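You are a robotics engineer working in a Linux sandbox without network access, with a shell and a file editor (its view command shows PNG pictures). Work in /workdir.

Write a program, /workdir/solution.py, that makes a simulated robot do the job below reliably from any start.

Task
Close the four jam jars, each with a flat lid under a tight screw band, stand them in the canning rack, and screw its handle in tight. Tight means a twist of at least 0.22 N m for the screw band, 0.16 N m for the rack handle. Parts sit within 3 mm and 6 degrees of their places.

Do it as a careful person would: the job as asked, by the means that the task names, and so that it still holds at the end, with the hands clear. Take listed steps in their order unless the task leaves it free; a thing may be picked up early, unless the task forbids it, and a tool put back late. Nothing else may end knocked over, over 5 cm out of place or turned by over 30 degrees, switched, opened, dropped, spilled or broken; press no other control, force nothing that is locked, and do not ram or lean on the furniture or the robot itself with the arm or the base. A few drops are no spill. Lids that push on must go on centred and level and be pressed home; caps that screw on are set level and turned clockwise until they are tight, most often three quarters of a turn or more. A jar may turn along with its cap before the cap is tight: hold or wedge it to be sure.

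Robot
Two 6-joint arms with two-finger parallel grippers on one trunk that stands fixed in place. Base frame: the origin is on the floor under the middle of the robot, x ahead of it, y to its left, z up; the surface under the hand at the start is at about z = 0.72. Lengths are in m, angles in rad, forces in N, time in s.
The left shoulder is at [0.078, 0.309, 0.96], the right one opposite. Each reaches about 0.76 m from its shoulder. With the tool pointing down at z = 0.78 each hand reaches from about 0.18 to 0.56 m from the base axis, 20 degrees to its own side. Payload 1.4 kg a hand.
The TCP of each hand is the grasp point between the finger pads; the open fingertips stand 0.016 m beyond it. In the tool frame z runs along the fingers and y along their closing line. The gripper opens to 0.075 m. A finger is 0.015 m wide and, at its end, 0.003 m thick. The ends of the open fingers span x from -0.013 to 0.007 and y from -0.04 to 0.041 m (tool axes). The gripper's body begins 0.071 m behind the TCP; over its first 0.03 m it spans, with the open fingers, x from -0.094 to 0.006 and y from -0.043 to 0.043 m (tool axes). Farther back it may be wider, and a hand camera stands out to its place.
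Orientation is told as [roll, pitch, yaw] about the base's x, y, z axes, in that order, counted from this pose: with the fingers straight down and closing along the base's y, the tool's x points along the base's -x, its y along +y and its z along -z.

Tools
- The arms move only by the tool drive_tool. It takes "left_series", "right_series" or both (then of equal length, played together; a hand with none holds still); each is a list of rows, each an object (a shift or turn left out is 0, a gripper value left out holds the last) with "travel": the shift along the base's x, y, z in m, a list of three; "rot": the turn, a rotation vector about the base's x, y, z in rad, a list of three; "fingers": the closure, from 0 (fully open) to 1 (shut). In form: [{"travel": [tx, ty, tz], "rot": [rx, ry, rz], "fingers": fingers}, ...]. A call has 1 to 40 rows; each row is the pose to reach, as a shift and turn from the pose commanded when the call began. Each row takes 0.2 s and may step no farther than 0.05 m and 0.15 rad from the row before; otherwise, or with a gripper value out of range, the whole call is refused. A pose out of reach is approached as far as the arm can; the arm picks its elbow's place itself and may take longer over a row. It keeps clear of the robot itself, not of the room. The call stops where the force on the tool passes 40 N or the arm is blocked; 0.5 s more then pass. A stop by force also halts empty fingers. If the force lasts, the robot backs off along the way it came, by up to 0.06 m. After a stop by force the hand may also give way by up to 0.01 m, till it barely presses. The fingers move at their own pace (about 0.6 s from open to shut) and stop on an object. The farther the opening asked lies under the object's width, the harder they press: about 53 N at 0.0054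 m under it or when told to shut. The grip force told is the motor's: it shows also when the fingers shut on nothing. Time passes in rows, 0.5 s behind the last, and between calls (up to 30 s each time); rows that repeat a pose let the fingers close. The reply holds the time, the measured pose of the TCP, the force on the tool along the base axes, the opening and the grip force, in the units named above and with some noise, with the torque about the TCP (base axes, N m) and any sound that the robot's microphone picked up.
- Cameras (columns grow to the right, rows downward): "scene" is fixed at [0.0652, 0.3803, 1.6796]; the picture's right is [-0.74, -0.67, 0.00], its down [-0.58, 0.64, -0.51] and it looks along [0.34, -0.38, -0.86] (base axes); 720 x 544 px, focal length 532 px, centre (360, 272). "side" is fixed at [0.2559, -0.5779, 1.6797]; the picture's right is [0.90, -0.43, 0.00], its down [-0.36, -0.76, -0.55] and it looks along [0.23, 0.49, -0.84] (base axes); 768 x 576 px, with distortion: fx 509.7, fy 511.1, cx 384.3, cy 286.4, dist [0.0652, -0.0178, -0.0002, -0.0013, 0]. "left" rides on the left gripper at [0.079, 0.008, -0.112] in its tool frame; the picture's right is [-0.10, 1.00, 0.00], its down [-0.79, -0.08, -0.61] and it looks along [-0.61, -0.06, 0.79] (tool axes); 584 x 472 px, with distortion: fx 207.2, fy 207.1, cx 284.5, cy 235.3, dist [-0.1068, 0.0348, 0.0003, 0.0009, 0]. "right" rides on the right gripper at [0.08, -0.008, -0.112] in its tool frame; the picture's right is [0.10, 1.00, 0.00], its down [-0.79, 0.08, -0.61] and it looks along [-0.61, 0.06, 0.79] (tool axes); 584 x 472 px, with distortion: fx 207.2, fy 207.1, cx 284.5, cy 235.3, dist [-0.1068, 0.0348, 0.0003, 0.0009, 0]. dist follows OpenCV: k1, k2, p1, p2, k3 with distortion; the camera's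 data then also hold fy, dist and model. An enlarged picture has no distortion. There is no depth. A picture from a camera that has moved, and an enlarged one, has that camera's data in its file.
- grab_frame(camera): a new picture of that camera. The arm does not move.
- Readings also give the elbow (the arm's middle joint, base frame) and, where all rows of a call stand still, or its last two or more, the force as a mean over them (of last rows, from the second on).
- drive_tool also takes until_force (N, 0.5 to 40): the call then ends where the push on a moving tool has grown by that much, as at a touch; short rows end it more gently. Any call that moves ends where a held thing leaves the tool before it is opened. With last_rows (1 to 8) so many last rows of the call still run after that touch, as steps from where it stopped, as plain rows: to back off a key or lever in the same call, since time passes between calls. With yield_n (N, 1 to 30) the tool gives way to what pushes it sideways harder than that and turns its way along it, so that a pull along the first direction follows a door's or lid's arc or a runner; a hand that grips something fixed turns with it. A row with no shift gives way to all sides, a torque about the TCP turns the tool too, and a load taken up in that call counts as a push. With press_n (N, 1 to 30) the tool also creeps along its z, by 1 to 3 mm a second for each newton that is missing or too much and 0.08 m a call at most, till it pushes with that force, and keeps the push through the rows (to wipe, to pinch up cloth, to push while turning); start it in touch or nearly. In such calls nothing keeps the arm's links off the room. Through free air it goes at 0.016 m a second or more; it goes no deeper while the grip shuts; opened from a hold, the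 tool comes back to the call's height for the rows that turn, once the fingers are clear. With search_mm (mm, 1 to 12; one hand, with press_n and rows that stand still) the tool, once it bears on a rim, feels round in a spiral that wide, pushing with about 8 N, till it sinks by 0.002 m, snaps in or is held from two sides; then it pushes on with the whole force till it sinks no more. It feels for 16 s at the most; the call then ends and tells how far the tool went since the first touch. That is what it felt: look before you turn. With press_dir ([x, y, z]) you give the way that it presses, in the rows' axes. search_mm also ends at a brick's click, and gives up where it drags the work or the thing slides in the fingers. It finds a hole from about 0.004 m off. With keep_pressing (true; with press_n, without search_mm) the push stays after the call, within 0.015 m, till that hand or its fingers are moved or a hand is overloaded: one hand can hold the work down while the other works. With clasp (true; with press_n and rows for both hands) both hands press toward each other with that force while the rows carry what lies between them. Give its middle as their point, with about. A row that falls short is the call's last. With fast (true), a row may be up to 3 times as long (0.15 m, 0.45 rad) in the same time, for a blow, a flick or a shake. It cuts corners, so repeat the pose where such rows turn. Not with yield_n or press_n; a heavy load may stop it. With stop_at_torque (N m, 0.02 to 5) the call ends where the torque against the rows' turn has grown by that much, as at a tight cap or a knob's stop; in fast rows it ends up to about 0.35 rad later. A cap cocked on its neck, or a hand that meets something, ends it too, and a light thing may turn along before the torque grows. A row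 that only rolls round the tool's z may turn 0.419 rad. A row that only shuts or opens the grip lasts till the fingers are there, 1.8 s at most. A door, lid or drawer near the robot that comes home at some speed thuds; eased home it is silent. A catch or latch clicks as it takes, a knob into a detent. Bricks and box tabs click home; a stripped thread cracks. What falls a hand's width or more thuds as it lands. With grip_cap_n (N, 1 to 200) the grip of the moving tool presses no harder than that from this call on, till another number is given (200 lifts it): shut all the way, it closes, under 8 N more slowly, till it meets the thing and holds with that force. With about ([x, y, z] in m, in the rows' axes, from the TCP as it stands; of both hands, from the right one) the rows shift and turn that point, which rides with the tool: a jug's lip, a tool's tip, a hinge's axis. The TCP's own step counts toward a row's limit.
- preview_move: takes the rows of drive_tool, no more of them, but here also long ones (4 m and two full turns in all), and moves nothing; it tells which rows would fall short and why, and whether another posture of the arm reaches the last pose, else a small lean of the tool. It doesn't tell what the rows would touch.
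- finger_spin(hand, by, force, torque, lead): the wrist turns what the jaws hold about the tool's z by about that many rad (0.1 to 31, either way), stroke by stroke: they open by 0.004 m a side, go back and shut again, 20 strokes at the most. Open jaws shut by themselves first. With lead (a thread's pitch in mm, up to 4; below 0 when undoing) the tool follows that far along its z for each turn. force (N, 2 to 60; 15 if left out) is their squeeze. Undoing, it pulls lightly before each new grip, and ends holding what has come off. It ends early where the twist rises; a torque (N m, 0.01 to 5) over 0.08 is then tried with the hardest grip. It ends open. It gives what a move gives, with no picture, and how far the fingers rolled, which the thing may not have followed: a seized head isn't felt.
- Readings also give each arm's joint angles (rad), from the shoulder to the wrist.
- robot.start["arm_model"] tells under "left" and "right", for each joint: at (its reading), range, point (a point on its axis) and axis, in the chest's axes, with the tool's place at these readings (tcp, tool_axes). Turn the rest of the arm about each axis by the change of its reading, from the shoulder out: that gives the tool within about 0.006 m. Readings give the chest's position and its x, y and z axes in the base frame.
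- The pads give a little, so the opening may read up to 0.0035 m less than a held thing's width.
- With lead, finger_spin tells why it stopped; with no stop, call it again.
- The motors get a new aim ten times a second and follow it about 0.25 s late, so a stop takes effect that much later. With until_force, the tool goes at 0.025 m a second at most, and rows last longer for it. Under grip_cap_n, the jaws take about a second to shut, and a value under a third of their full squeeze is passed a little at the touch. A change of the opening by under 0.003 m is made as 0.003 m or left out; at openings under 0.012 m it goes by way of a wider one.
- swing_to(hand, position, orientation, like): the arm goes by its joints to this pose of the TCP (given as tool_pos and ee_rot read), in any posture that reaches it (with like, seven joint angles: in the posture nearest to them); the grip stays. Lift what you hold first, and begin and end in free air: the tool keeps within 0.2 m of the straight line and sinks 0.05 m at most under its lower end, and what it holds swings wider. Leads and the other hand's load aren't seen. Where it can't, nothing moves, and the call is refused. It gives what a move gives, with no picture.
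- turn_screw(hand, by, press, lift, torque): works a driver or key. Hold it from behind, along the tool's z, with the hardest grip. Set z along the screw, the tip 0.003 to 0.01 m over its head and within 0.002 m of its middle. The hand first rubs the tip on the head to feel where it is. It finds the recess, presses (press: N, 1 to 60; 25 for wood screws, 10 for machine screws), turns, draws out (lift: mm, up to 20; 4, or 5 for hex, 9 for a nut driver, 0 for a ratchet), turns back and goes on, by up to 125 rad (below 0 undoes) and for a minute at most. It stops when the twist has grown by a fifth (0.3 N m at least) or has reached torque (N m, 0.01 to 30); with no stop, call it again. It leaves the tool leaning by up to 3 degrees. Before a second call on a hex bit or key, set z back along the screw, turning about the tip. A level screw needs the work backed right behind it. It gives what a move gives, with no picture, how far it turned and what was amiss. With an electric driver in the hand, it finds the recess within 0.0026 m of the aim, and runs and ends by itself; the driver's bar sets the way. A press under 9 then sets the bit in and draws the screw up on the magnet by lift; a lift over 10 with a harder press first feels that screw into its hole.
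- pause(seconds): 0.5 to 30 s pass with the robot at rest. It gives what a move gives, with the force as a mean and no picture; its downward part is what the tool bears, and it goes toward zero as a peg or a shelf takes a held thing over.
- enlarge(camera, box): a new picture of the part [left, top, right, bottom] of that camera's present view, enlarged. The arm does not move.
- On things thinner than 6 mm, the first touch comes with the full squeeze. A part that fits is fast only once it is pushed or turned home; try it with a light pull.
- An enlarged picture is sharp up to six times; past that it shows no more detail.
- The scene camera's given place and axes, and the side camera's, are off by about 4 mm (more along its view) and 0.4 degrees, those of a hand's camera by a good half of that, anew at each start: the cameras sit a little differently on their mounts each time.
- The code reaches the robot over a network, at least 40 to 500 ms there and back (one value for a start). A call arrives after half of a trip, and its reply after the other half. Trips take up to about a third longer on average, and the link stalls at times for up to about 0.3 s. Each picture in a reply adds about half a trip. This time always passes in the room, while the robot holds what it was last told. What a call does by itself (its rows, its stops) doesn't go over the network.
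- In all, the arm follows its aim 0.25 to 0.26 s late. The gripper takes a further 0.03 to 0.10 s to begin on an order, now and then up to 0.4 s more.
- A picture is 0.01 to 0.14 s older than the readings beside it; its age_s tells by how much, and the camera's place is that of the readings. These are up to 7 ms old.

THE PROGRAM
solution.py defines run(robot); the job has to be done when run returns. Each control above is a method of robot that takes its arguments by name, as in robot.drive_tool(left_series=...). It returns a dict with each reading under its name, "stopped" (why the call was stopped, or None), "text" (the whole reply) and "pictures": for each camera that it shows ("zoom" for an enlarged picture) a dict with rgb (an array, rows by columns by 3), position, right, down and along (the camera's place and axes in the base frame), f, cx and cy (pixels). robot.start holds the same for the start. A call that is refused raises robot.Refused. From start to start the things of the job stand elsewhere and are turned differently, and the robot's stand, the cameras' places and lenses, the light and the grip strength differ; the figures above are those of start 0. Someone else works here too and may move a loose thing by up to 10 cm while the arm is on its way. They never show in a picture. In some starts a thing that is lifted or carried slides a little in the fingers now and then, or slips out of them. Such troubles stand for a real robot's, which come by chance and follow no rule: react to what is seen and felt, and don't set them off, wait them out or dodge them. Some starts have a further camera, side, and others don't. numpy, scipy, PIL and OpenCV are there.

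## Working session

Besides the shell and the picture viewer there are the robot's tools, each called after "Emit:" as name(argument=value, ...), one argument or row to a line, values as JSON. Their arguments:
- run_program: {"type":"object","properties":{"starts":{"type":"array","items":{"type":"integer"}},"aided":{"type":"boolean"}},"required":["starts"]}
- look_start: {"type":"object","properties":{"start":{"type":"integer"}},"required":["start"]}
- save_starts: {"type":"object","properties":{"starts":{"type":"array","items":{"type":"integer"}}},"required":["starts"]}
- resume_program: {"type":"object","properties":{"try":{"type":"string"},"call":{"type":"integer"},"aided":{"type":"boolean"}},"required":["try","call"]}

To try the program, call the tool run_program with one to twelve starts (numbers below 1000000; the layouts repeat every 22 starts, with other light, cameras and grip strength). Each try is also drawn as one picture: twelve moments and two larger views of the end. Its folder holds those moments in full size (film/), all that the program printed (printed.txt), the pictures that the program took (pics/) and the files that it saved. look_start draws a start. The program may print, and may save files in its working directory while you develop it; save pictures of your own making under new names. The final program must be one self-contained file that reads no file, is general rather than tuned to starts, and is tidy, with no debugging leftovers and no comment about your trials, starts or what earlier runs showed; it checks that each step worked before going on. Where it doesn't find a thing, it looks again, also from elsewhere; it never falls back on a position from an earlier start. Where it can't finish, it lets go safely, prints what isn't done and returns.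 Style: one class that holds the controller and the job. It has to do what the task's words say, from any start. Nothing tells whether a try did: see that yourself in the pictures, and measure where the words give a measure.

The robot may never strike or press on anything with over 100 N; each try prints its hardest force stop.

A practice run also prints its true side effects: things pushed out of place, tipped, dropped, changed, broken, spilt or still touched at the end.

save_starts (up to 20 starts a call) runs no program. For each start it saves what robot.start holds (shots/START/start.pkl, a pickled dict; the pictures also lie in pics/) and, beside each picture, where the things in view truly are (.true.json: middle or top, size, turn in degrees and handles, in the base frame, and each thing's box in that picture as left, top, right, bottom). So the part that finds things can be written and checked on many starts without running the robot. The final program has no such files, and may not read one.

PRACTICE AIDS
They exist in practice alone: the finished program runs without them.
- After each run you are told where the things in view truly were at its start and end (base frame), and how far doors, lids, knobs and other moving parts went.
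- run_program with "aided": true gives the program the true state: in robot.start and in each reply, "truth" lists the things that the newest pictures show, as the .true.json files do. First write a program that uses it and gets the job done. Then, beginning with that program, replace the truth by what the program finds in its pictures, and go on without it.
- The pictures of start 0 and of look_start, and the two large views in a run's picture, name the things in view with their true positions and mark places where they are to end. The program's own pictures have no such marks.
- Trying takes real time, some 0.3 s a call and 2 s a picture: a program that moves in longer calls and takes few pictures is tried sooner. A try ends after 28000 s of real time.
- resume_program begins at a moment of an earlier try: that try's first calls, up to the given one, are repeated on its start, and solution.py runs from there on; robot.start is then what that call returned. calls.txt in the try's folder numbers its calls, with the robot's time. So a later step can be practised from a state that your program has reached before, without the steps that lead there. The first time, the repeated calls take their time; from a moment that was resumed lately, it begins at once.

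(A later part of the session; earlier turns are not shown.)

```bash
cd /workdir; cat src/f_ctl.py src/g_cal.py src/h_plan.py
```

```text
# ---------------------------------------------------------------- the controller and the job

class Trouble(Exception):
    """A step did not work."""


class OutOfReach(Trouble):
    """No hand can get at a thing as matters stand."""


class Canner:
    """Drives the robot and does the job."""

    def __init__(self, robot):
        self.robot = robot
        self.arms = [Arm("left", 1), Arm("right", -1)]
        self.cameras = robot.start["pictures"]
        self.scene = camera_pose(self.cameras["scene"])
        self.rack = Thing("rack", np.eye(4))
        self.things, self.lost = [self.rack], []
        self.random, self.troubles = np.random.default_rng(0), 0
        for arm in self.arms:
            arm.read(robot.start)
            arm.command = arm.joints
            arm.eye = inverse(arm.forward(arm.joints)) @ camera_pose(self.cameras[arm.name])

    # ---- moving

    def call(self, control, **arguments):
        reply = getattr(self.robot, control)(**arguments)
        for arm in self.arms:
            arm.read(reply)
        return reply

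    def drive(self, arm, path, pace=1.0, gap=None, push=0.0, twist=0.0, **options):
        """Takes the arm through these joint angles while it pushes and twists; tells why if it was stopped."""
        path = np.array([arm.joints, *path])
        path = np.vstack([np.linspace(a, b, 9)[1:] for a, b in zip(path, path[1:])])
        before, leads, bends = arm.joints, arm.leads(path), arm.bends(path, push, twist)
        aims = self.steps(arm, np.vstack([arm.command, path + leads + bends]), pace)
        aims = np.vstack([aims, aims[-1], aims[-1] - CREEPING * leads[-1]])
        stopped = None
        while len(aims) > 1 and not stopped:
            poses = arm.forward(aims[:41])
            turns = rotvec(poses[1:, :3, :3] @ poses[0, :3, :3].T)
            count = int(np.cumprod(np.linalg.norm(turns, axis=1) < 2.8).sum())
            rows = [{"travel": (pose - poses[0])[:3, 3].tolist(), "rot": turn.tolist()}
                    for pose, turn in zip(poses[1:count + 1], turns)]
            if gap is not None:
                rows[0]["fingers"] = closure(gap)
            reply = self.call("drive_tool", **{arm.name + "_series": rows}, **options)
            stopped = reply["stopped"] or ("out of reach" in reply["text"] and "the hand fell short of its pose")
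            aims = aims[count:]
        if stopped:
            arm.command, arm.bend, arm.unsure = arm.joints, np.zeros(6), np.full(6, 0.2)
            return stopped
        arm.command, arm.bend = aims[-1], bends[-1]
        if not arm.bend.any():
            lead = (1 - CREEPING) * np.sign(leads[-1]) * JOINT_DRAG
            arm.trim(np.abs(arm.joints - before) > 3 * JOINT_DRAG, lead)
        return None

    @staticmethod
    def steps(arm, path, pace):
        """Joint angles along a path, evenly spread so that each step is one row."""
        poses = arm.forward(path)
        shift = np.linalg.norm(np.diff(poses[:, :3, 3], axis=0), axis=1) / 0.04
        turn = np.linalg.norm(rotvec(poses[1:, :3, :3] @ poses[:-1, :3, :3].transpose(0, 2, 1)), axis=1) / 0.12
        swing = np.abs(np.diff(path, axis=0)).max(1) / 0.15
        gone = np.r_[0, np.cumsum(np.max([shift, turn, swing], 0) / pace + 1e-9)]
        easing = np.array([left for left in (0.6, 0.3, 0.1, 0.0) if left < 0.7 * gone[-1]])
        marks = np.r_[np.linspace(0, gone[-1] - easing[0], int(np.ceil(gone[-1])) + 1), gone[-1] - easing[1:]]
        return np.column_stack([np.interp(marks, gone, joint) for joint in path.T])

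    @staticmethod
    def line(arm, start, end):
        """Joint angles that take the hand straight from one pose to another."""
        turn = rotvec(end[:3, :3] @ start[:3, :3].T)
        count = 1 + int(max(dist(start[:3, 3], end[:3, 3]) / 0.01, dist(turn) / 0.1))
        share = np.linspace(0, 1, count + 1)[1:, None]
        return arm.joints_for(frame(start[:3, 3] + share * (end - start)[:3, 3], rot(share * turn) @ start[:3, :3]))

    def move(self, arm, path, pace=1.0, **options):
        stopped = self.drive(arm, path, pace, **options)
        if stopped:
            raise Trouble(stopped)

    def glide(self, arm, pose, pace=0.4, **options):
        self.move(arm, self.line(arm, arm.pose, pose), pace, **options)

    def settle(self, arm, pose, point, within):
        """Brings a point of the hand to where it would be at the pose, within so much along x, y and z."""
        goal = carry(pose, point)
        for _ in range(8):
            miss = (goal - carry(arm.pose, point)) / within
            if dist(miss) < 1:
                return
            places = arm.pose_at(arm.joints + 1e-4 * np.eye(7, 6)) @ np.r_[point, 1]
            slopes = (places[:3, :3] - places[6, :3]) / 1e-4 / within
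            for used in ([0], [2], [0, 2], [0, 1, 2]):
                step = np.zeros(6)
                step[used] = np.linalg.solve(slopes[used] @ slopes[used].T + 2e3 * np.eye(len(used)),
                                             slopes[used] @ miss)
                if dist(miss - step[:3] @ slopes) < 0.6:
                    break
            step += np.abs(np.sign(step)) * arm.play + np.sign(step) * JOINT_PLAY
            self.move(arm, [arm.joints + step])

    def fingers(self, arm, gap, force=200):
        self.call("drive_tool", **{arm.name + "_series": [{"fingers": closure(gap)}] * 3}, grip_cap_n=force)

    # ---- looking

    def look(self, source, place, size, bare=False):
        """An enlarged picture, so high round a place, from an arm's camera or with None from the scene's."""
        name, pose, told = "scene", self.scene, camera_pose(self.cameras["scene"])
        if source:
            name, pose = source.name, source.pose @ source.mount() @ source.eye
            told = source.forward(source.joints) @ source.eye
        lens, local = self.cameras[name], carry(inverse(pose), place)
        if local[2] < 0.4 * dist(local):
            raise Trouble(f"the {name} camera faces away")
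        flat = local[:2] / local[2]
        k1, k2 = lens.get("dist", (0, 0))[:2]
        pixel = [lens["cx"], lens["cy"]] + lens["f"] * flat * (1 + k1 * flat @ flat + k2 * (flat @ flat) ** 2)
        full = np.array(lens["rgb"].shape[1::-1], float)
        half = full / full[1] * np.clip(lens["f"] * size / 2 / dist(local), 30, full[1] / 2)
        pixel = np.clip(pixel, half, full - half)
        picture = self.robot.enlarge(camera=name, box=[*pixel - half, *pixel + half])["pictures"]["zoom"]
        hulls = [hull for arm in self.arms for hull in arm.hulls()[:3 if arm is source else None] if not bare]
        return View(picture, pose @ inverse(told) @ camera_pose(picture)).without(hulls)

    # ---- calibrating

    def park(self, arm):
        """Takes the hand up and out to its own side."""
        bearing = 1.2 * arm.side
        rest = frame(arm.shoulder + 0.27 * heading(bearing) - 0.01 * UP, hand_turn(bearing, 0.0))
        if dist(arm.pose[:3, 3], rest[:3, 3]) > 0.03:
            self.travel(arm, rest)

    def find_rack(self, least):
        """Finds the rack with the scene's camera; gives its pose as that tells it."""
        middle = frame([0.52, -0.05, RACK_Z], np.eye(3))
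        view = self.look(None, middle[:3, 3], 0.7)
        level = np.array([0.02, 0.02, 1e-4, 1e-4, 1e-4, 1e-4])
        pose, _ = search(PLATE, *scatter(middle, [0.22, 0.28, 0, 0, 0, 0], 4000), [view], level, 0.012, 6)
        view = self.look(None, pose[:3, 3], 0.25)
        pose, _ = search(PLATE, *scatter(pose, [0.01, 0.01, 0, 0, 0, 0], 200), [view], level)
        poses = scatter(pose, [0.002, 0.002, 0, 0, 0, np.pi / 4], 3000)
        pose, score = search(HOLES, *poses, [view], [0.01, 0.01, 0.005, 0.006, 0.006, 0.05], 0.002)
        if score < least:
            raise Trouble("the rack isn't seen")
        self.rack.pose = frame(np.r_[pose[:2, 3], RACK_Z], align(pose[:3, 2], UP) @ pose[:3, :3])
        return pose

    def prepare(self):
        """Sets the scene's camera and then the arms right by the rack."""
        seen = self.find_rack(0.45)
        self.scene = self.rack.pose @ inverse(seen) @ self.scene
        for arm in self.arms:
            arm.ready = arm.ready or self.calibrate(arm)
            if not arm.ready:
                raise Trouble(f"the {arm.name} hand's camera doesn't find the rack")

    def outlooks(self, arm, place):
        """Many poses high over the work from which the hand's camera sees a place."""
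        low, high = [-0.15, 0.24, 0.89, -0.1, -1.6, -0.9], [0.85, 0.6, 0.98, 0.75, 1.6, 0.9]
        aside, reach, height, tilt, spin, skew = self.random.uniform(low, high, (20000, 6)).T
        bearing = arm.bearing(place) + arm.side * aside
        places = arm.shoulder * [1, 1, 0] + reach[:, None] * heading(bearing) + height[:, None] * UP
        poses = frame(places, hand_turn(bearing + skew, tilt, spin - skew))
        joints, cameras = arm.joints_for(poses), poses @ arm.eye
        x, y, depth = np.einsum("ni,nij->jn", place - cameras[:, :3, 3], cameras[:, :3, :3])
        away = np.sqrt(x ** 2 + y ** 2 + depth ** 2)
        return poses[(arm.room(joints) > 0.2) & (arm.body_room(joints) > 0.02) & (0.3 < places[:, 0])
                     & (places[:, 0] < 0.56) & (away < 0.38) & (arm.side * places[:, 1] > -0.08)
                     & (np.abs(x) < 0.85 * depth) & (-0.8 * depth < y)
                     & (y < np.where(np.abs(x) < 0.6 * depth, -0.2, 0.2) * depth)
                     & (cameras[:, 2, 3] - place[2] > 0.6 * away)]

    def stations(self, arm, place, count):
        """Outlooks on a place that are unlike each other."""
        poses = self.outlooks(arm, place)
        if not len(poses):
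            return []
        joints = arm.joints_for(poses) * [3, 2, 2, 1.5, 1.5, 1]
        chosen = [int(np.argmin(np.linalg.norm(joints - joints.mean(0), axis=1)))]
        while len(chosen) < count:
            chosen.append(int(np.argmax(np.linalg.norm(joints[:, None] - joints[chosen], axis=-1).min(1))))
        return poses[chosen]

    def calibrate(self, arm):
        """Learns where the hand truly is, from the rack and the fingertips as its camera sees them."""
        arm.sightings, fingertips = [], []
        for station in self.stations(arm, self.rack.place, 12):
            self.travel(arm, station)
            here = arm.pose @ arm.mount()
            if len(fingertips) < 3:
                view = self.look(arm, arm.pose[:3, 3], 0.1, bare=True)
                view.pose = inverse(here) @ view.pose
                fingertips.append(view)
            doubt = (0.035, 0.12, 0.12) if len(arm.sightings) < 3 else (0.015, 0.04, 0.04)
            pose, score = fit_rack([self.look(arm, self.rack.place, 0.25)], self.rack.pose, *doubt)
            if score > 0.55:
                arm.sightings.append((arm.joints + arm.play, inverse(here) @ pose, self.rack.pose))
                misses = arm.calibrate()
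                if misses.max() > 4:
                    del arm.sightings[int(np.argmax(misses))]
            if len(arm.sightings) >= 8:
                break
        slack = np.array([0.007, 0.004, 0.007, 0.001, 0.001, 0.001])
        tips, _ = search(finger_outline(arm.gap), *scatter(np.eye(4), slack, 300), fingertips, slack, 0.002)
        arm.usual[12:15], arm.doubt[12:15] = -tips[:3, 3], 0.0007
        self.park(arm)
        return len(arm.sightings) >= 6 and arm.calibrate().max() < 4

    # ---- travelling

    def other(self, arm):
        return self.arms[arm is self.arms[0]]

    def obstacles(self, *left_out):
        """What a hand has to keep clear of."""
        left_out += tuple(arm.held for arm in self.arms)
        return [thing for thing in self.things if thing not in left_out]

    def bulk(self, arm, gap=None):
        """Balls that fill the hand and outline what it holds."""
        balls = hand_balls(max(arm.gap, gap or 0))
        if not arm.held:
            return balls
        corners = carry(arm.grip, arm.held.corners())
        return np.vstack([balls, np.c_[corners, np.full(len(corners), 0.001)]])

    def travel(self, arm, goal, gap=None):
        """Takes the hand and what it holds to a pose, over everything that lies between."""
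        start, balls, things = arm.pose, self.bulk(arm, gap), [*self.obstacles(), self.other(arm)]
        closest = min(arm.body_room(arm.joints), 0) - 0.005
        for detour in (0.0, 0.06, 0.12):
            for level in np.arange(min(start[2, 3], goal[2, 3]), 1.05, 0.012):
                up, down = (self.climb(arm, pose, level) for pose in (start, goal))
                if up is None or down is None:
                    break
                halfway = arm.joints_for(shifted(arm.pose_at((up[-1] + down[-1]) / 2), [detour, 0, 0]))
                across = np.vstack([np.linspace(up[-1], halfway, 25), np.linspace(halfway, down[-1], 25)])
                if (clearance(arm.pose_at(across), balls, things).min() > 0.014
                        and arm.body_room(across).min() > closest and arm.room(halfway) > 0):
                    return self.move(arm, [*up, halfway, *down[::-1]], 0.6 if arm.held else 1.0, gap=gap)
        raise Trouble("there is no free way")

    def climb(self, arm, pose, level):
        """Joint angles from a pose up to a level, if there is a way; the hand draws in where it has to."""
        rise = max(level - pose[2, 3], 0)
        for inward in (0.0, 0.3, 0.8):
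            top = shifted(pose, rise * (UP - inward * heading(arm.bearing(pose[:3, 3]))))
            path = np.vstack([arm.joints_for(pose), self.line(arm, pose, top)])
            if arm.room(path[-1]) > 0.02 or not rise:
                return path
        return None

    def rise(self, arm, height):
        path = self.climb(arm, arm.pose, arm.place[2] + height)
        if path is not None:
            self.move(arm, path, 0.4)
```

```bash
cd /workdir; cat src/h_see.py src/e_z_find.py
```

```text
    # ---- keeping track of the things

    def parts(self, kind):
        return [thing for thing in self.things if thing.kind == kind]

    def pose_of(self, thing):
        return next((arm.pose @ arm.grip for arm in self.arms if arm.held is thing), thing.pose)

    def unhidden(self, view, subject=None):
        """A view without the known things that may stand before a subject; with none, without them all."""
        depth = np.inf if subject in (None, self.rack) else dist(view.eye, self.pose_of(subject)[:3, 3])
        before = [thing for thing in self.things if thing is not subject and thing.kind in LOOSE
                  and dist(view.eye, self.pose_of(thing)[:3, 3]) < depth]
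        return view.without(carry(self.pose_of(thing), hull) for thing in before for hull in thing.hulls())

    def look_at(self, thing, source):
        size = {"rack": 0.25, "handle": 0.16}.get(thing.kind, 0.12)
        return self.unhidden(self.look(source, self.pose_of(thing)[:3, 3], size), thing)

    def lose(self, thing):
        if thing is not self.rack:
            self.things.remove(thing)
            self.lost.append(thing)

    def stand(self, thing):
        """Sets an upright jar's pose down on the table, the rack or a board; its band stays as high as it is."""
        if thing.kind == "jar" and thing.upright:
            ground = BOARD_Z if thing.place[2] > 0.762 else TABLE_Z
            level = 0.033 + (RACK_Z if dist(thing.place[:2], self.rack.place[:2]) < 0.09 else ground)
            if thing.stage == BANDED:
                thing.cap = np.clip(thing.cap + thing.place[2] - level, BAND_SEAT, BAND_START)
            thing.pose = frame(np.r_[thing.place[:2], level], np.eye(3))

    def sight(self, thing, arm):
        """Finds a thing's exact pose with the hand's camera."""
        for again in (False, True):
            if again:
                self.rise(arm, 0.025)
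            if thing.locate([self.look_at(thing, arm)]):
                return
        self.lose(thing)
        raise Trouble(f"the {thing.kind} isn't where it should be")

    def check_grip(self, arm):
        """Sees how the thing lies in the fingers."""
        if abs(arm.gap - arm.pinch.width) > 0.004:
            raise Trouble(f"the {arm.held.kind} has slipped")
        view = self.look_at(arm.held, arm)
        view.pose = inverse(arm.pose) @ view.pose
        slack = np.array([0.004, 0.001, 0.004, 0.005, 0.02, 0.005])
        grip, plainness = arm.held.follow(arm.grip, [view], slack, [3, 1, 3, 1, 20, 1], 30)
        if plainness > 1:
            arm.grip = frame(grip[:3, 3], align(arm.grip[:3, 2], grip[:3, 2]) @ arm.grip[:3, :3])

    def gauge(self, arm):
        """Measures from several sides how the thing in the hand stands to the rack under it."""
        helper, thing, views = self.other(arm), arm.held, []
        foot = carry(arm.pose @ arm.grip, thing.foot)
        poses = self.outlooks(helper, (foot + self.rack.place) / 2)
        poses = poses[clearance(poses, hand_balls(OPEN), [arm]) > 0.03]
        sights = (poses @ helper.eye)[:, :3, 3] - foot
        free = arm.distance(foot + np.linspace(0.1, 1, 19)[:, None, None] * sights).min(0, initial=0.02) > 0.015
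        poses, sights = poses[free][:400], unit(sights[free][:400])
        spread = np.abs(np.cross(sights[:, None], sights)[..., 2])
        pair = poses[list(np.unravel_index(np.argmax(spread), spread.shape))] if len(poses) else []
        for source, station in [(None, None), (arm, None), *((helper, pose) for pose in pair)]:
            if station is not None:
                self.travel(helper, station)
            with suppress(Trouble):
                rack = copy(self.rack)
                if rack.locate([self.look_at(self.rack, source)]):
                    views.append(self.look_at(thing, source))
                    views[-1].pose = self.rack.pose @ inverse(rack.pose) @ views[-1].pose
        self.park(helper)
        if len(views) < 2:
            raise Trouble("the rack isn't where it was")
        slack = np.array([0.005, 0.005, 0.005, 0.08, 0.08, 1e-4])
        pose, plainness = thing.follow(arm.pose @ arm.grip, views, slack, [2, 2, 2, 3, 3, 1], 0)
        if plainness < 1:
            raise Trouble(f"the {thing.kind} isn't seen in the hand")
        grip = inverse(arm.pose) @ pose
        arm.grip = frame(grip[:3, 3], align(arm.grip[:3, 2], grip[:3, 2]) @ arm.grip[:3, :3])

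    def missing(self, kind):
        """How many things of a kind are neither known nor on a jar."""
        used = sum(jar.stage >= {"lid": LIDDED, "band": BANDED}.get(kind, np.inf) for jar in self.parts("jar"))
        return (1 if kind == "handle" else 4) - used - len(self.parts(kind))

    def confirm(self, thing, views):
        """Tells whether a thing may still be about where it was; one that has shifted is followed."""
        views, probe = [self.unhidden(view, thing) for view in views], copy(thing)
        showing = views[1:2] if thing is self.rack else best_views(views, thing.place)
        covered = thing.kind == "jar" and any(dist(part.place, thing.place + BAND_START * UP) < 0.02
                                              for part in self.parts("lid") + self.parts("band"))
        if covered or not showing:
            return True
        if not probe.locate(showing):
            return False
        if dist(probe.place, thing.place) > 0.012 or thing is self.rack:
            thing.pose = probe.pose
        return True

    def seek(self, kind, views, least):
        """Adds to what is known the missing things of a kind that the views show so plainly."""
        lost = [thing for thing in self.lost if thing.kind == kind]
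        stage = max([BARE] + [thing.stage + (kind == "jar") for thing in lost])
        views = [self.unhidden(view) for view in views]
        found = [item for form in FORMS if form.kind == kind and form.stage <= stage
                 for item in find(form, views, self.obstacles(), self.missing(kind) + 3)]
        for plainness, thing in sorted(found, key=lambda item: -item[0] - 0.3 * item[1].stage):
            apart = all(dist(thing.place, other.place) > 0.04 for other in self.parts(kind))
            if plainness > least and apart and self.missing(kind) > 0:
                self.things.append(thing)
                self.stand(thing)
                if kind == "lid" and not lost and thing.upright and 0.744 < thing.place[2] < 0.75:
                    self.things.append(Thing("pedestal", thing.pose))
                if lost:
                    was = min(lost, key=lambda old: dist(old.place, thing.place) + 0.1 * abs(old.stage - thing.stage))
                    lost.remove(was)
                    self.lost.remove(was)
                    if was.stage == thing.stage == BANDED:
                        thing.screwed, thing.tight = was.screwed, was.tight
                        thing.cap = BAND_SEAT if was.tight else thing.cap

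    def glance(self, arm, place):
        """Wide pictures of a place from two standpoints of the hand's camera."""
        views = []
        for station in self.stations(arm, place, 3)[::2]:
            self.travel(arm, station)
            views.append(self.look(arm, place, 0.42))
        self.park(arm)
        return views

    def survey(self):
        """Checks that everything is where it is thought to be, and looks for what is not."""
        views = [self.look(None, np.array([0.5, y, BOARD_Z]), 0.5) for y in (-0.42, -0.1, 0.22)]
        self.things = [thing for thing in self.things if thing.kind != "board"]
        self.things += [find_board(views, side) for side in (1, -1)]
        for kind in LOOSE[::-1]:
            for thing in self.parts(kind):
                if thing in self.obstacles() and not self.confirm(thing, views):
                    self.lose(thing)
        if not self.confirm(self.rack, views):
            self.find_rack(0.2)
        for attempt, least in enumerate((1.3, 1.15, 1.0)):
            if not any(self.missing(kind) > 0 for kind in LOOSE):
                return
            places = [thing.place for thing in self.lost[-2:] if not attempt]
            for place in places or [board.place - [0.12 * attempt, 0, 0] for board in self.parts("board")]:
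                free = [arm for arm in self.arms if not arm.held] or self.arms
                views += self.glance(min(free, key=lambda arm: dist(arm.shoulder, place)), place)
            for kind in LOOSE:
                if self.missing(kind) > 0 and (kind == "jar" or attempt == 2 or not self.missing("jar")):
                    self.seek(kind, views, least)


# ---------------------------------------------------------------- finding things

AREA, CELL = np.array([[0.16, -0.74], [0.88, 0.54]]), 0.003
# a way to rest: the least and most height of the middle, the least and most tilt, and how unlikely it is
Rest = namedtuple("Rest", "low high least most odd", defaults=(0, 0, 0))
# how a thing is looked for: its kind and stage, how far along its axis its blob lies, the steps in colour that
# make the blob, as (inner radius, outer radius, cue), and its ways to rest
Form = namedtuple("Form", "kind stage height steps rests")
RING = [(0.014, 0.024, cue(light=-1.5)), (0.024, 0.036, STEEL), (0.012, 0.036, STEEL)]
DISC = [(0.016, 0.032, 1.2 * BRASS), (0.008, 0.032, 1.2 * BRASS)]
CAP = [(0.014, 0.025, BRASS), (0.024, 0.036, STEEL)]
RED, BALL = [(0.016, 0.044, cue(red=1.0, light=-0.35))], [(0.007, 0.024, KNOB)]
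STANDING = [Rest(0.753, 0.753), Rest(0.769, 0.769)]
FALLEN = [Rest(0.7475, 0.7475, 1.57, 1.57, 0.1), Rest(0.7635, 0.7635, 1.57, 1.57, 0.1),
          Rest(0.747, 0.77, 0.2, 1.9, 0.2), Rest(0.753, 0.753, np.pi, np.pi, 0.3)]
FORMS = [Form("jar", BANDED, 0.037, CAP, [Rest(0.75, 0.756), Rest(0.766, 0.772)]),
         Form("jar", BANDED, 0.0, RED, FALLEN), Form("jar", LIDDED, 0.035, DISC, STANDING),
         Form("jar", BARE, 0.0, RED, STANDING + FALLEN),
         Form("band", BARE, 0.007, RING, [Rest(0.727, 0.727), Rest(0.743, 0.743), Rest(0.73, 0.75, 0.1, 0.7, 0.15),
                                          Rest(0.785, 0.797, 0, 0.5, 0.15)]),
         Form("lid", BARE, 0.0, DISC, [Rest(0.722, 0.722), Rest(0.738, 0.738), Rest(0.747, 0.747),
                                       Rest(0.725, 0.749, 0, 0.6, 0.3), Rest(0.785, 0.79, 0, 0.2, 0.15)]),
         Form("handle", BARE, 0.038, BALL, [Rest(0.73, 0.752, 1.35, 1.55, 0.1), Rest(0.73, 0.752, 1.2, 1.85, 0.15),
                                            Rest(0.78, 0.79)])]


def leads(form, view):
    """Places where the view shows a blob of this form, with their strengths."""
    x, y = np.meshgrid(*(np.arange(a, b, CELL) for a, b in AREA.T), indexing="ij")
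    places = np.stack([x, y, form.rests[0].high + 0.004 + form.height * (not form.rests[0].most) + 0 * x], -1)
    pixels = view.project(places)[0]
    across = view.pose[:3, :2].T if form.steps is RED or form.steps is BALL else np.eye(3)[:2]
    slopes = np.stack([view.project(places + 0.01 * way)[0] - pixels for way in across], -1) / 0.01
    strength = np.zeros(x.shape, np.float32)
    for inner, outer, colour in form.steps:
        level = np.where(view.clear, view.features @ colour[:4], np.nan).astype(np.float32)
        for way in heading(AROUND[::3])[:, :2]:
            step = slopes[..., 0] * way[0] + slopes[..., 1] * way[1]
            inside, outside = (view.read(level, pixels + r * step)[..., 0] for r in (inner, outer))
            strength += np.nan_to_num(np.clip(inside - outside, -0.3, 1)) / (16 * len(form.steps))
    strength = cv2.GaussianBlur(strength, (0, 0), form.steps[0][0] / CELL / (2 if form.steps is RED else 20))
    peaks = (strength > 0.3) & (strength >= cv2.dilate(strength, np.ones((13, 13))))
    return list(zip(strength[peaks], places[peaks]))


def resting_poses(form, rest, place, eye, spread):
    """Poses in one way of resting in which the blob of a form would be seen near a place."""
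    random, (low, high, least, most, _) = np.random.default_rng(0), rest
    count = 700 if 0 < most < np.pi else 150
    turns = rot(random.uniform(least, most, (count, 1)) * heading(random.uniform(0, 2 * np.pi, count)))
    blob, sight = turns[:, :, 2] * form.height, (place - eye) / (place - eye)[2]
    places = place + sight * (random.uniform(low, high, count) + blob[:, 2] - place[2])[:, None] - blob
    return places + random.uniform(-spread, spread, places.shape) * [1, 1, 0], turns


def best_views(views, place, count=3):
    """The views that show a place largest, each from another standpoint."""
    chosen, round_it = [], place + 0.02 * SIDES
    for view in sorted(views, key=lambda view: dist(view.eye, place) / view.f / unit(view.eye - place)[2]):
        if view.shows(view.project(round_it)[0]).sum() > 2 and all(dist(view.eye, v.eye) > 0.02 for v in chosen):
            chosen.append(view)
    return chosen[:count]


def unrest(thing, known):
    """How far a thing would hang in the air, or stick in the table or in what is known."""
    corners = carry(thing.pose, thing.corners())
    gaps = np.sort([np.min(corners[:, 2]) - TABLE_Z, *(other.distance(corners).min() for other in known)])
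    propped = thing.kind == "jar" and 0.1 < abs(thing.axis[2]) < 0.99
    lacking = min(gaps[1] - 0.004, 0.005) if propped else 0
    return max(gaps[0] - (0.012 if thing.kind == "lid" else 0.004), -0.004 - gaps[0], lacking, 0)


def explain(form, views, known, place, eye, spread):
    """The thing of this form that best explains a blob, as (plainness, thing)."""
    options = []
    for rest in form.rests:
        places, turns = resting_poses(form, rest, place, eye, spread)
        thing = Thing(form.kind, frame(places[0], turns[0]), form.stage)
        lean, tilted = min(rest.most - rest.least, 0.05) + 1e-4, 0 < rest.most < np.pi
        slack = [0.01, 0.01, 0.0005 + (rest.high - rest.low) / 10, lean, lean, 0.1 if tilted else 1e-4]
        thing.pose, plainness = thing.match(places, turns, views, slack, 0.004, 4 if tilted else 1)
        outside = dist(thing.place[:2], np.clip(thing.place[:2], *AREA))
        options.append((plainness - rest.odd - 60 * (unrest(thing, known) + outside), thing))
        if form.steps is RED and len(options) == 2 and max(options, key=first)[0] > 1.55:
            break
    return max(options, key=first)


def find(form, views, known, most):
    """What looks like this form at its most telling blobs, as (plainness, thing)."""
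    found, tried = [], []
    blobs = [(strength, place, view.eye) for view in views for strength, place in leads(form, view)]
    for _, place, eye in sorted(blobs, key=first, reverse=True):
        if len(found) == most or any(dist(np.cross(unit(place - eye), other - place)) < 0.024 for other in tried):
            continue
        showing = best_views(views, place)
        if showing:
            best = explain(form, showing, known, place, eye, 0.5 * form.steps[0][0] + 0.003)
            tried.append(place)
            if best[0] > 0.6 and (best[0] < 1.5 or not best[1].upright):
                place = carry(best[1].pose, form.height * UP)
                best = max(best, explain(form, best_views(views, place) or showing, known, place, eye, 0.002), key=first)
            if best[0] > 1.2:
                tried.append(carry(best[1].pose, form.height * UP))
            found.append(best)
    return found


def find_board(views, side):
    """The board on one side of the rack, from views that share a standpoint."""
    guess, slack = frame([0.55, 0.3 * side, BOARD_Z - BOARD_HALF[2]], np.eye(3)), [0.03, 0.03, 1e-4, 1e-4, 1e-4, 0.2]
    outline = board_outline(SIDES[:0], cue(grey=1.8, light=0.8))
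    pose, _ = search(outline, *scatter(guess, [0.13, 0.25, 0, 0, 0, 0.7], 5000), views, slack, 0.012, 6)
    outline = board_outline(SIDES[SIDES @ carry(inverse(pose), views[0].eye) > 0.2], cue(0, 0, 0.6, 0.3, 1.2))
    return Thing("board", search(outline, *scatter(pose, [0.02, 0.02, 0, 0, 0, 0.02], 600), views, slack, 0.002)[0])
```

```bash
cd /workdir; cat src/e_world.py src/a_geom.py src/c_shapes.py
```

```text
# ---------------------------------------------------------------- the things

BODIES = {
    "jar": [(0.028, -0.033, 0.018), (0.0255, 0.018, 0.033)],
    "lid": [(0.025, -0.002, 0.002)],
    "band": [(0.0285, -0.007, 0.007)],
    "handle": [(0.008, -0.051, -0.033), (0.005, -0.033, 0.025), (0.016, 0.025, 0.051)],
    "pedestal": [(0.016, -0.011, -0.002)],
    "rack": [(0.098, -0.004, 0.0), (0.01, 0.0, 0.022)],
}
RINGS = 0.044 * np.array([(1, 1, 0), (-1, 1, 0), (-1, -1, 0), (1, -1, 0)])
LOOSE = ("jar", "band", "lid", "handle")
BARE, LIDDED, BANDED = range(3)
# how high over a jar's middle a lid lies, a band rests on its thread and a band is home
LID_SEAT, BAND_START, BAND_SEAT = 0.033, 0.036, 0.030
# how high over the rack's plate the handle's middle is when it rests on its thread, and when it is home
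HANDLE_START, HANDLE_SEAT = 0.063, 0.059
# the shape that a thing is known by, and the least contrast that counts
MARKS = {"jar": (JAR, 0.38), "lid": (LID, 0.3), "band": (BAND, 0.5), "handle": (HANDLE, 0.3), "rack": (HOLES, 0.45)}


class Thing:
    """A part of the job: its kind and pose, and for a jar how far its closing has got."""

    def __init__(self, kind, pose, stage=BARE):
        self.kind, self.pose = kind, pose
        self.stage, self.cap, self.screwed, self.tight = stage, LID_SEAT, 0.0, False

    @property
    def place(self):
        return self.pose[:3, 3]

    @property
    def axis(self):
        return self.pose[:3, 2]

    @property
    def upright(self):
        return self.axis[2] > 0.98

    @property
    def extent(self):
        return {"board": 0.2, "rack": 0.1}.get(self.kind, 0.055)

    @property
    def pinch(self):
        if self.stage == BANDED and self.upright:
            return PINCH["closed jar"]._replace(height=self.cap)
        if self.kind == "lid":
            free = self.place[2] - (BOARD_Z if self.place[2] > BOARD_Z - 0.002 else TABLE_Z)
            return PINCH["lid"]._replace(depth=float(np.clip(0.0165 - free, 0.0095, 0.0145)))
        return PINCH[self.kind]._replace(length=0.066 * (self.kind == "jar" and self.stage == BARE))

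    @property
    def foot(self):
        """The middle of its lower end, in its own frame."""
        return BODIES[self.kind][0][1] * UP

    def mark(self):
        """The shape to know it by, the least contrast that counts, and how far along its axis the shape sits."""
        if self.stage == BANDED and self.axis[2] < 0.8:
            return BANDED_JAR, 0.32, 0.0
        return (*MARKS[(self.kind, "lid", "band")[self.stage]], self.cap if self.stage else 0.0)

    def slack(self):
        """How far a look may correct its place and its axes, as it rests."""
        if self.kind == "rack":
            rise, lean, spin = 0.002, 1e-4, 0.05
        elif self.kind == "jar" and self.upright:
            rise, lean, spin = 0.003 if self.stage else 0.0004, 0.01 if self.stage == BANDED else 1e-4, 1e-4
        elif self.kind == "handle" and self.upright:
            rise, lean, spin = 0.0004, 0.01, 1e-4
        elif self.kind == "jar" and abs(self.axis[2]) < 0.02:
            rise, lean, spin = 0.0004, 1e-4, 0.08
        else:
            rise, lean, spin = 0.002, *[0.01 if self.upright else 0.05] * 2
        return np.array([0.005, 0.005, rise, lean, lean, spin])

    def match(self, places, turns, views, slack, width=0.003, tries=4, stay=0.0):
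        """The pose near one of these that fits the views best, and how plainly it shows: from 1 up it counts."""
        shape, least, height = self.mark()
        pose, score = search(shape, places + height * turns[:, :, 2], turns, views, slack, width, tries, stay * least)
        return shifted(pose, -height * pose[:3, 2]), score / least

    def follow(self, pose, views, slack, wider, stay):
        """Matches it near a pose and, unless it shows plainly there, also so many times farther off."""
        lever, best = PINCH["handle"].height * (self.kind == "handle"), None
        for spread, count, width in ((slack, 200, 0.002), (slack * wider, 1500, 0.003)):
            places, turns = scatter(shifted(pose, lever * pose[:3, 2]), spread, count)
            found = self.match(places - lever * turns[:, :, 2], turns, views, slack, width, stay=0 if best else stay)
            best = found if not best or found[1] > best[1] + 0.3 else best
            if best[1] > 1.5:
                break
        return best

    def locate(self, views):
        """Looks for it where it was and then round about, and takes on its pose; tells if it is seen."""
        before, slack = self.pose, self.slack()
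        pose, plainness = self.follow(before, views, slack, [5, 5, 1, 3, 3, 3], 10)
        if self.kind == "jar" and self.stage == BARE and plainness < 1.9:
            other = self.match(*scatter(pose @ frame(np.zeros(3), DOWN), slack, 200), views, slack)
            if other[1] > plainness + 0.15:
                (pose, plainness), before = other, before @ frame(np.zeros(3), DOWN)
        if plainness < 1:
            return False
        if self.stage == BANDED and self.upright:
            band = carry(pose, self.cap * UP)
            self.cap = self.cap if self.tight else band[2] - before[2, 3]
            pose = frame(band - self.cap * UP, np.eye(3))
        if self.kind != "handle" and between(pose[:3, 2], UP) < 0.05:
            pose = frame(pose[:3, 3], align(pose[:3, 2], UP) @ pose[:3, :3])
        turn = pose[:3, :3] if self.kind == "rack" else align(before[:3, 2], pose[:3, 2]) @ before[:3, :3]
        self.pose = frame(pose[:3, 3], turn)
        return True

    def cylinders(self):
        """(middle, radius, half height) of the cylinders that it fills, in its own frame."""
        solids = [((low + high) / 2 * UP, r, (high - low) / 2) for r, low, high in BODIES[self.kind]]
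        if self.kind == "rack":
            solids += [(ring + 0.0155 * UP, 0.034, 0.0155) for ring in RINGS]
        if self.stage > BARE:
            solids.append((0.029 * UP, 0.0285 if self.stage > LIDDED else 0.025, 0.007))
        return solids

    def corners(self, margin=0.0):
        """Points on the rims of its cylinders, in its own frame."""
        ring = heading(np.arange(12) * np.pi / 6)
        return np.vstack([middle + (r + margin) * ring + end * (half + margin) * UP
                          for middle, r, half in self.cylinders() for end in (-1, 1)])

    def hulls(self):
        """The corners of the convex pieces that hide what lies behind it, in its own frame."""
        if self.kind != "band":
            return [self.corners(0.001)]
        wall = box((0.019, 0.0305), 0, (-0.008, 0.008)) @ rot(np.arange(13)[:, None] * np.pi / 6 * UP)
        return np.hstack([wall[:-1], wall[1:]])

    def distance(self, points):
        """How far points lie outside it."""
        local = (points - self.place) @ self.pose[:3, :3]
        if self.kind == "board":
            return box_distance(np.maximum(local, local * [-1, -1, 1]) - BOARD_HALF)
        return np.min([box_distance(np.stack([np.linalg.norm((local - middle)[..., :2], axis=-1) - r,
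                                              np.abs(local[..., 2] - middle[2]) - half], -1))
                       for middle, r, half in self.cylinders()], 0)


def box_distance(beyond):
    return np.linalg.norm(np.maximum(beyond, 0), axis=-1) + np.minimum(beyond.max(-1), 0)


def clearance(poses, balls, things, floor=TABLE_Z):
    """How far balls that ride on each pose stay from the table and from the things."""
    points = poses[:, None, :3, 3] + balls[:, :3] @ poses[:, :3, :3].transpose(0, 2, 1)
    least = (points[..., 2] - floor - balls[:, 3]).min(1)
    for thing in things:
        near = np.sum((points - thing.place) ** 2, -1) < (thing.extent + balls[:, 3] + 0.03) ** 2
        if near.any():
            free = np.full(near.shape, np.inf)
            free[near] = thing.distance(points[near])
            least = np.minimum(least, (free - balls[:, 3]).min(1))
    return least


# where on its axis a thing is pinched, how far beyond the TCP that is, its width, the opening, the squeeze,
# how far the hand may be tilted from its axis, and its length if it can be taken end to end
Pinch = namedtuple("Pinch", "height depth width gap force tilt length", defaults=(0.0,))
PINCH = {"jar": Pinch(0.005, 0.005, 0.055, OPEN, 45, 2.8), "closed jar": Pinch(0.03, 0.009, 0.0555, OPEN, 200, 0.9),
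         "lid": Pinch(0.0, 0.0095, 0.049, 0.068, 15, 0.8), "band": Pinch(0.0, 0.012, 0.0555, OPEN, 30, 0.8),
         "handle": Pinch(0.037, 0.005, 0.031, 0.056, 200, 2.4)}
# how a thing can rest on the table: the height of its middle and its tilt
RESTING = {"jar": [(0.033, 0.0), (0.028, np.pi / 2)], "lid": [(0.002, 0.0)], "band": [(0.007, 0.0)],
           "handle": [(0.0135, 1.47)]}
STEP = np.radians(7.5)
AROUND = STEP * np.arange(48)
TILTS = STEP * np.r_[-19.5:-17.9:0.25, -17:18, 18:19.6:0.25]


def grips(pinch, turns=None):
    """The hand's poses in a thing's frame: by tilt from its axis, and by the angle round it.

    Something flat is taken with the lower corners of the fingertips, and a jar from below by its lower end.
    """
    if turns is None:
        turns = hand_turn(AROUND, TILTS[np.abs(TILTS) <= pinch.tilt, None])
        if pinch.length:
            turns = np.vstack([turns, hand_turn(AROUND, np.pi / 2, [[np.pi / 2], [-np.pi / 2]])])
    from_below = (turns[..., 2, 2:] > 0.72) * (pinch.length > 0)
    depth = np.where(from_below, 0.011, pinch.depth)
    corner = -0.004 * np.clip(turns[..., 2, :1] / 0.3, -1, 1) * (pinch.depth > 0.0125)
    point = (corner - 0.001) * [1, 0, 0] + depth * UP
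    height = np.where(endwise(turns)[..., None], 0.0, pinch.height - 0.025 * from_below)
    return frame(height * UP - (turns @ point[..., None])[..., 0], turns)


def endwise(grip):
    """Tells whether a hand, given in a thing's frame, closes along the thing's axis."""
    return np.abs(grip[..., 2, 1]) > 0.7


def centred(grip):
    """A thing's pose in the hand once the fingers have closed on it."""
    axis = grip[:3, 2]
    square = unit(axis * ([0, 1, 0] if endwise(grip.T) else [1, 0, 1]))
    return frame(grip[:3, 3] * [1, 0, 1], align(axis, square) @ grip[:3, :3])


def spun(pose, angles):
    """A pose, turned about its own axis."""
    return pose @ frame(np.zeros(3), rot(np.asarray(angles)[..., None] * UP))


def way_out(poses):
    """The direction in which open fingers leave a thing: upward, but across their closing line."""
    closing = poses[..., :3, 1]
    return unit(UP - closing[..., 2:] * closing)


PECKS = np.vstack([np.zeros(3), 0.002 * heading(np.radians([0, 120, 240, 300, 60, 180])),
                   0.0037 * heading(np.radians(np.arange(12) * 30))])
BAND_TURN, BAND_TWIST, HANDLE_PITCH, LAG = np.radians(540), 0.6, 0.001, 0.04
"""Closes four jam jars, stands them in the canning rack and screws in the rack's handle."""
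from collections import namedtuple
from contextlib import suppress
from copy import copy
from operator import itemgetter

import cv2
import numpy as np
from scipy.optimize import least_squares
from scipy.spatial.transform import Rotation

UP = np.array([0.0, 0.0, 1.0])
TABLE_Z, RACK_Z, BOARD_Z = 0.72, 0.724, 0.736
first = itemgetter(0)


# ---------------------------------------------------------------- geometry

def unit(v):
    v = np.asarray(v, float)
    return v / np.maximum(np.linalg.norm(v, axis=-1, keepdims=True), 1e-12)


def dist(a, b=0.0):
    return float(np.linalg.norm(np.subtract(a, b)))


def rot(v):
    return Rotation.from_rotvec(np.reshape(v, (-1, 3))).as_matrix().reshape(np.shape(v) + (3,))


def rotvec(R):
    return Rotation.from_matrix(np.reshape(R, (-1, 3, 3))).as_rotvec().reshape(np.shape(R)[:-1])


def euler(order, *angles):
    angles = np.stack(np.broadcast_arrays(*angles), -1)
    return Rotation.from_euler(order, angles.reshape(-1, 3)).as_matrix().reshape(angles.shape + (3,))


def heading(angle):
    return np.stack([np.cos(angle), np.sin(angle), np.zeros_like(angle)], -1)


def between(a, b):
    """The angle between two unit vectors."""
    return float(np.arccos(np.clip(np.dot(a, b), -1, 1)))


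def align(a, b):
    """The shortest turn that takes unit vector a to unit vector b."""
    return rot(unit(np.cross(a, b) + 1e-9 * np.cross(a, [0.6, 0.8, 0.0])) * between(a, b))


def frame(p, R):
    """The 4 x 4 pose (or poses) with these places and axes."""
    p, R = np.asarray(p, float), np.asarray(R, float)
    T = np.zeros(np.broadcast_shapes(p.shape[:-1], R.shape[:-2]) + (4, 4))
    T[..., :3, :3], T[..., :3, 3], T[..., 3, 3] = R, p, 1
    return T


def inverse(T):
    return np.linalg.inv(T)


def carry(T, points):
    return np.asarray(points) @ T[:3, :3].T + T[:3, 3]


def shifted(T, shift):
    return frame(T[:3, 3] + shift, T[:3, :3])


def turned(T, turn, about):
    R = rot(turn)
    return frame(about + R @ (T[:3, 3] - about), R @ T[:3, :3])


JAM, BRASS, STEEL = cue(red=1.0, light=-0.8, any_step=0.7), cue(gold=1.8), cue(grey=2.5)
HOLE, KNOB, EDGE = cue(grey=-0.8, light=-0.6), cue(grey=1.4, light=-0.45), cue(any_step=1.0)
METAL, OPENING, BLACK = 0.6 * STEEL + EDGE, 0.5 * HOLE + EDGE, cue(grey=0.7, light=-0.7) + EDGE / 2
JAM_BODY = [(0.0256, -0.027, 0.0148, JAM), (0.0235, 0.0148, 0.0172, None), (0.0214, 0.0172, 0.025, JAM)]
GLASS = (0.0277, -0.031, 0.0155, cue(red=0.4, light=-0.6) + EDGE, 0.4)
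JAR = Shape(JAM_BODY, [(0.0215, 0.025, cue(red=0.6) + 1.6 * EDGE, 2.0)], [GLASS])
BANDED_JAR = Shape([*JAM_BODY, (0.028, 0.023, 0.037, METAL)], [(0.0209, 0.037, OPENING, 1.0)], [GLASS])
LID = Shape([(0.02465, 0.0, 0.0007, None)], [(0.0206, 0.002, EDGE, 0.7), (0.01905, 0.0007, EDGE, 0.7)],
            [(0.02465, 0.0007, 0.002, BRASS + 0.7 * EDGE, 1.0)], pitch=0.003)
BAND = Shape([(0.0275, -0.007, 0.007, None)], [(0.02666, 0.007, METAL, 0.7), (0.0209, 0.007, OPENING, 1.0)],
             pitch=0.003)
HANDLE = Shape([(0.0077, -0.051, -0.036, METAL), (0.0038, -0.036, 0.025, METAL), (0.0149, 0.029, 0.045, BLACK),
                (0.011, 0.045, 0.051, BLACK)], pitch=0.003)
PLATE = Shape([(0.098, -0.004, 0.0, STEEL)], pitch=0.012)
HOLE_PLACES = np.vstack([r * heading(np.arange(n) * 2 * np.pi / n)
                         for r, n in ((0.026, 8), (0.046, 16), (0.066, 20), (0.085, 28))])
HOLE_RIM = np.tile(heading(np.arange(6) * np.pi / 3), (len(HOLE_PLACES), 1))
HOLE_EDGES = np.repeat(HOLE_PLACES, 6, 0) + 0.003 * HOLE_RIM
HOLES = Pattern(HOLE_EDGES - 1e-4 * np.cross(UP, HOLE_RIM), HOLE_EDGES + 1e-4 * np.cross(UP, HOLE_RIM),
                HOLE_RIM, cue(light=-0.9), enough=0.15)
BOARD_HALF, SIDES = np.array([0.14, 0.135, 0.008]), heading(np.arange(4) * np.pi / 2)


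def board_outline(near_sides, colour):
    """The edges of a board's top, and the lower edges of those sides that face the camera."""
    outs = np.vstack([SIDES, near_sides])
    middles = outs + np.where(np.arange(len(outs)) < 4, 1, -1)[:, None] * UP
    return Pattern(*((middles + 0.9 * end * np.cross(UP, outs)) * BOARD_HALF for end in (-1, 1)), outs, colour, 12)


def finger_outline(gap):
    """The edges of both fingertips as the hand's own camera sees them, in the tool's frame."""
    line = np.array([(-17.5, 0, 3), (-4, 0, 15), (6, 0, 15), (6, 2.5, 15), (6, 4.7, 3), (6, 7, -10)]) / 1000
    line[:, 1] += gap / 2
    outs = np.array([(0, -1, 0), (0, -1, 0), (0, 0, 1), (0, 1, 0), (0, 1, 0)])
    starts, ends, outs = (np.vstack([a, a * [1, -1, 1]]) for a in (line[:-1], line[1:], outs))
    return Pattern(starts, ends, outs, KNOB, count=8)


def fit_rack(views, guess, shift, turn, yaw):
    """The rack's pose near a guess: first by its plate's rim, then by the pattern of its holes."""
    slack = np.array([shift, shift, shift, turn, turn, 1e-4])
    pose, _ = search(PLATE, *scatter(guess, slack, 800), views, slack, width=0.008, tries=2)
    fine = [0.002, 0.002, 0.001, 0.01, 0.01, yaw]
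    return search(HOLES, *scatter(pose, fine, 300), views, slack + [0, 0, 0, 0, 0, 0.05], tries=2)
```

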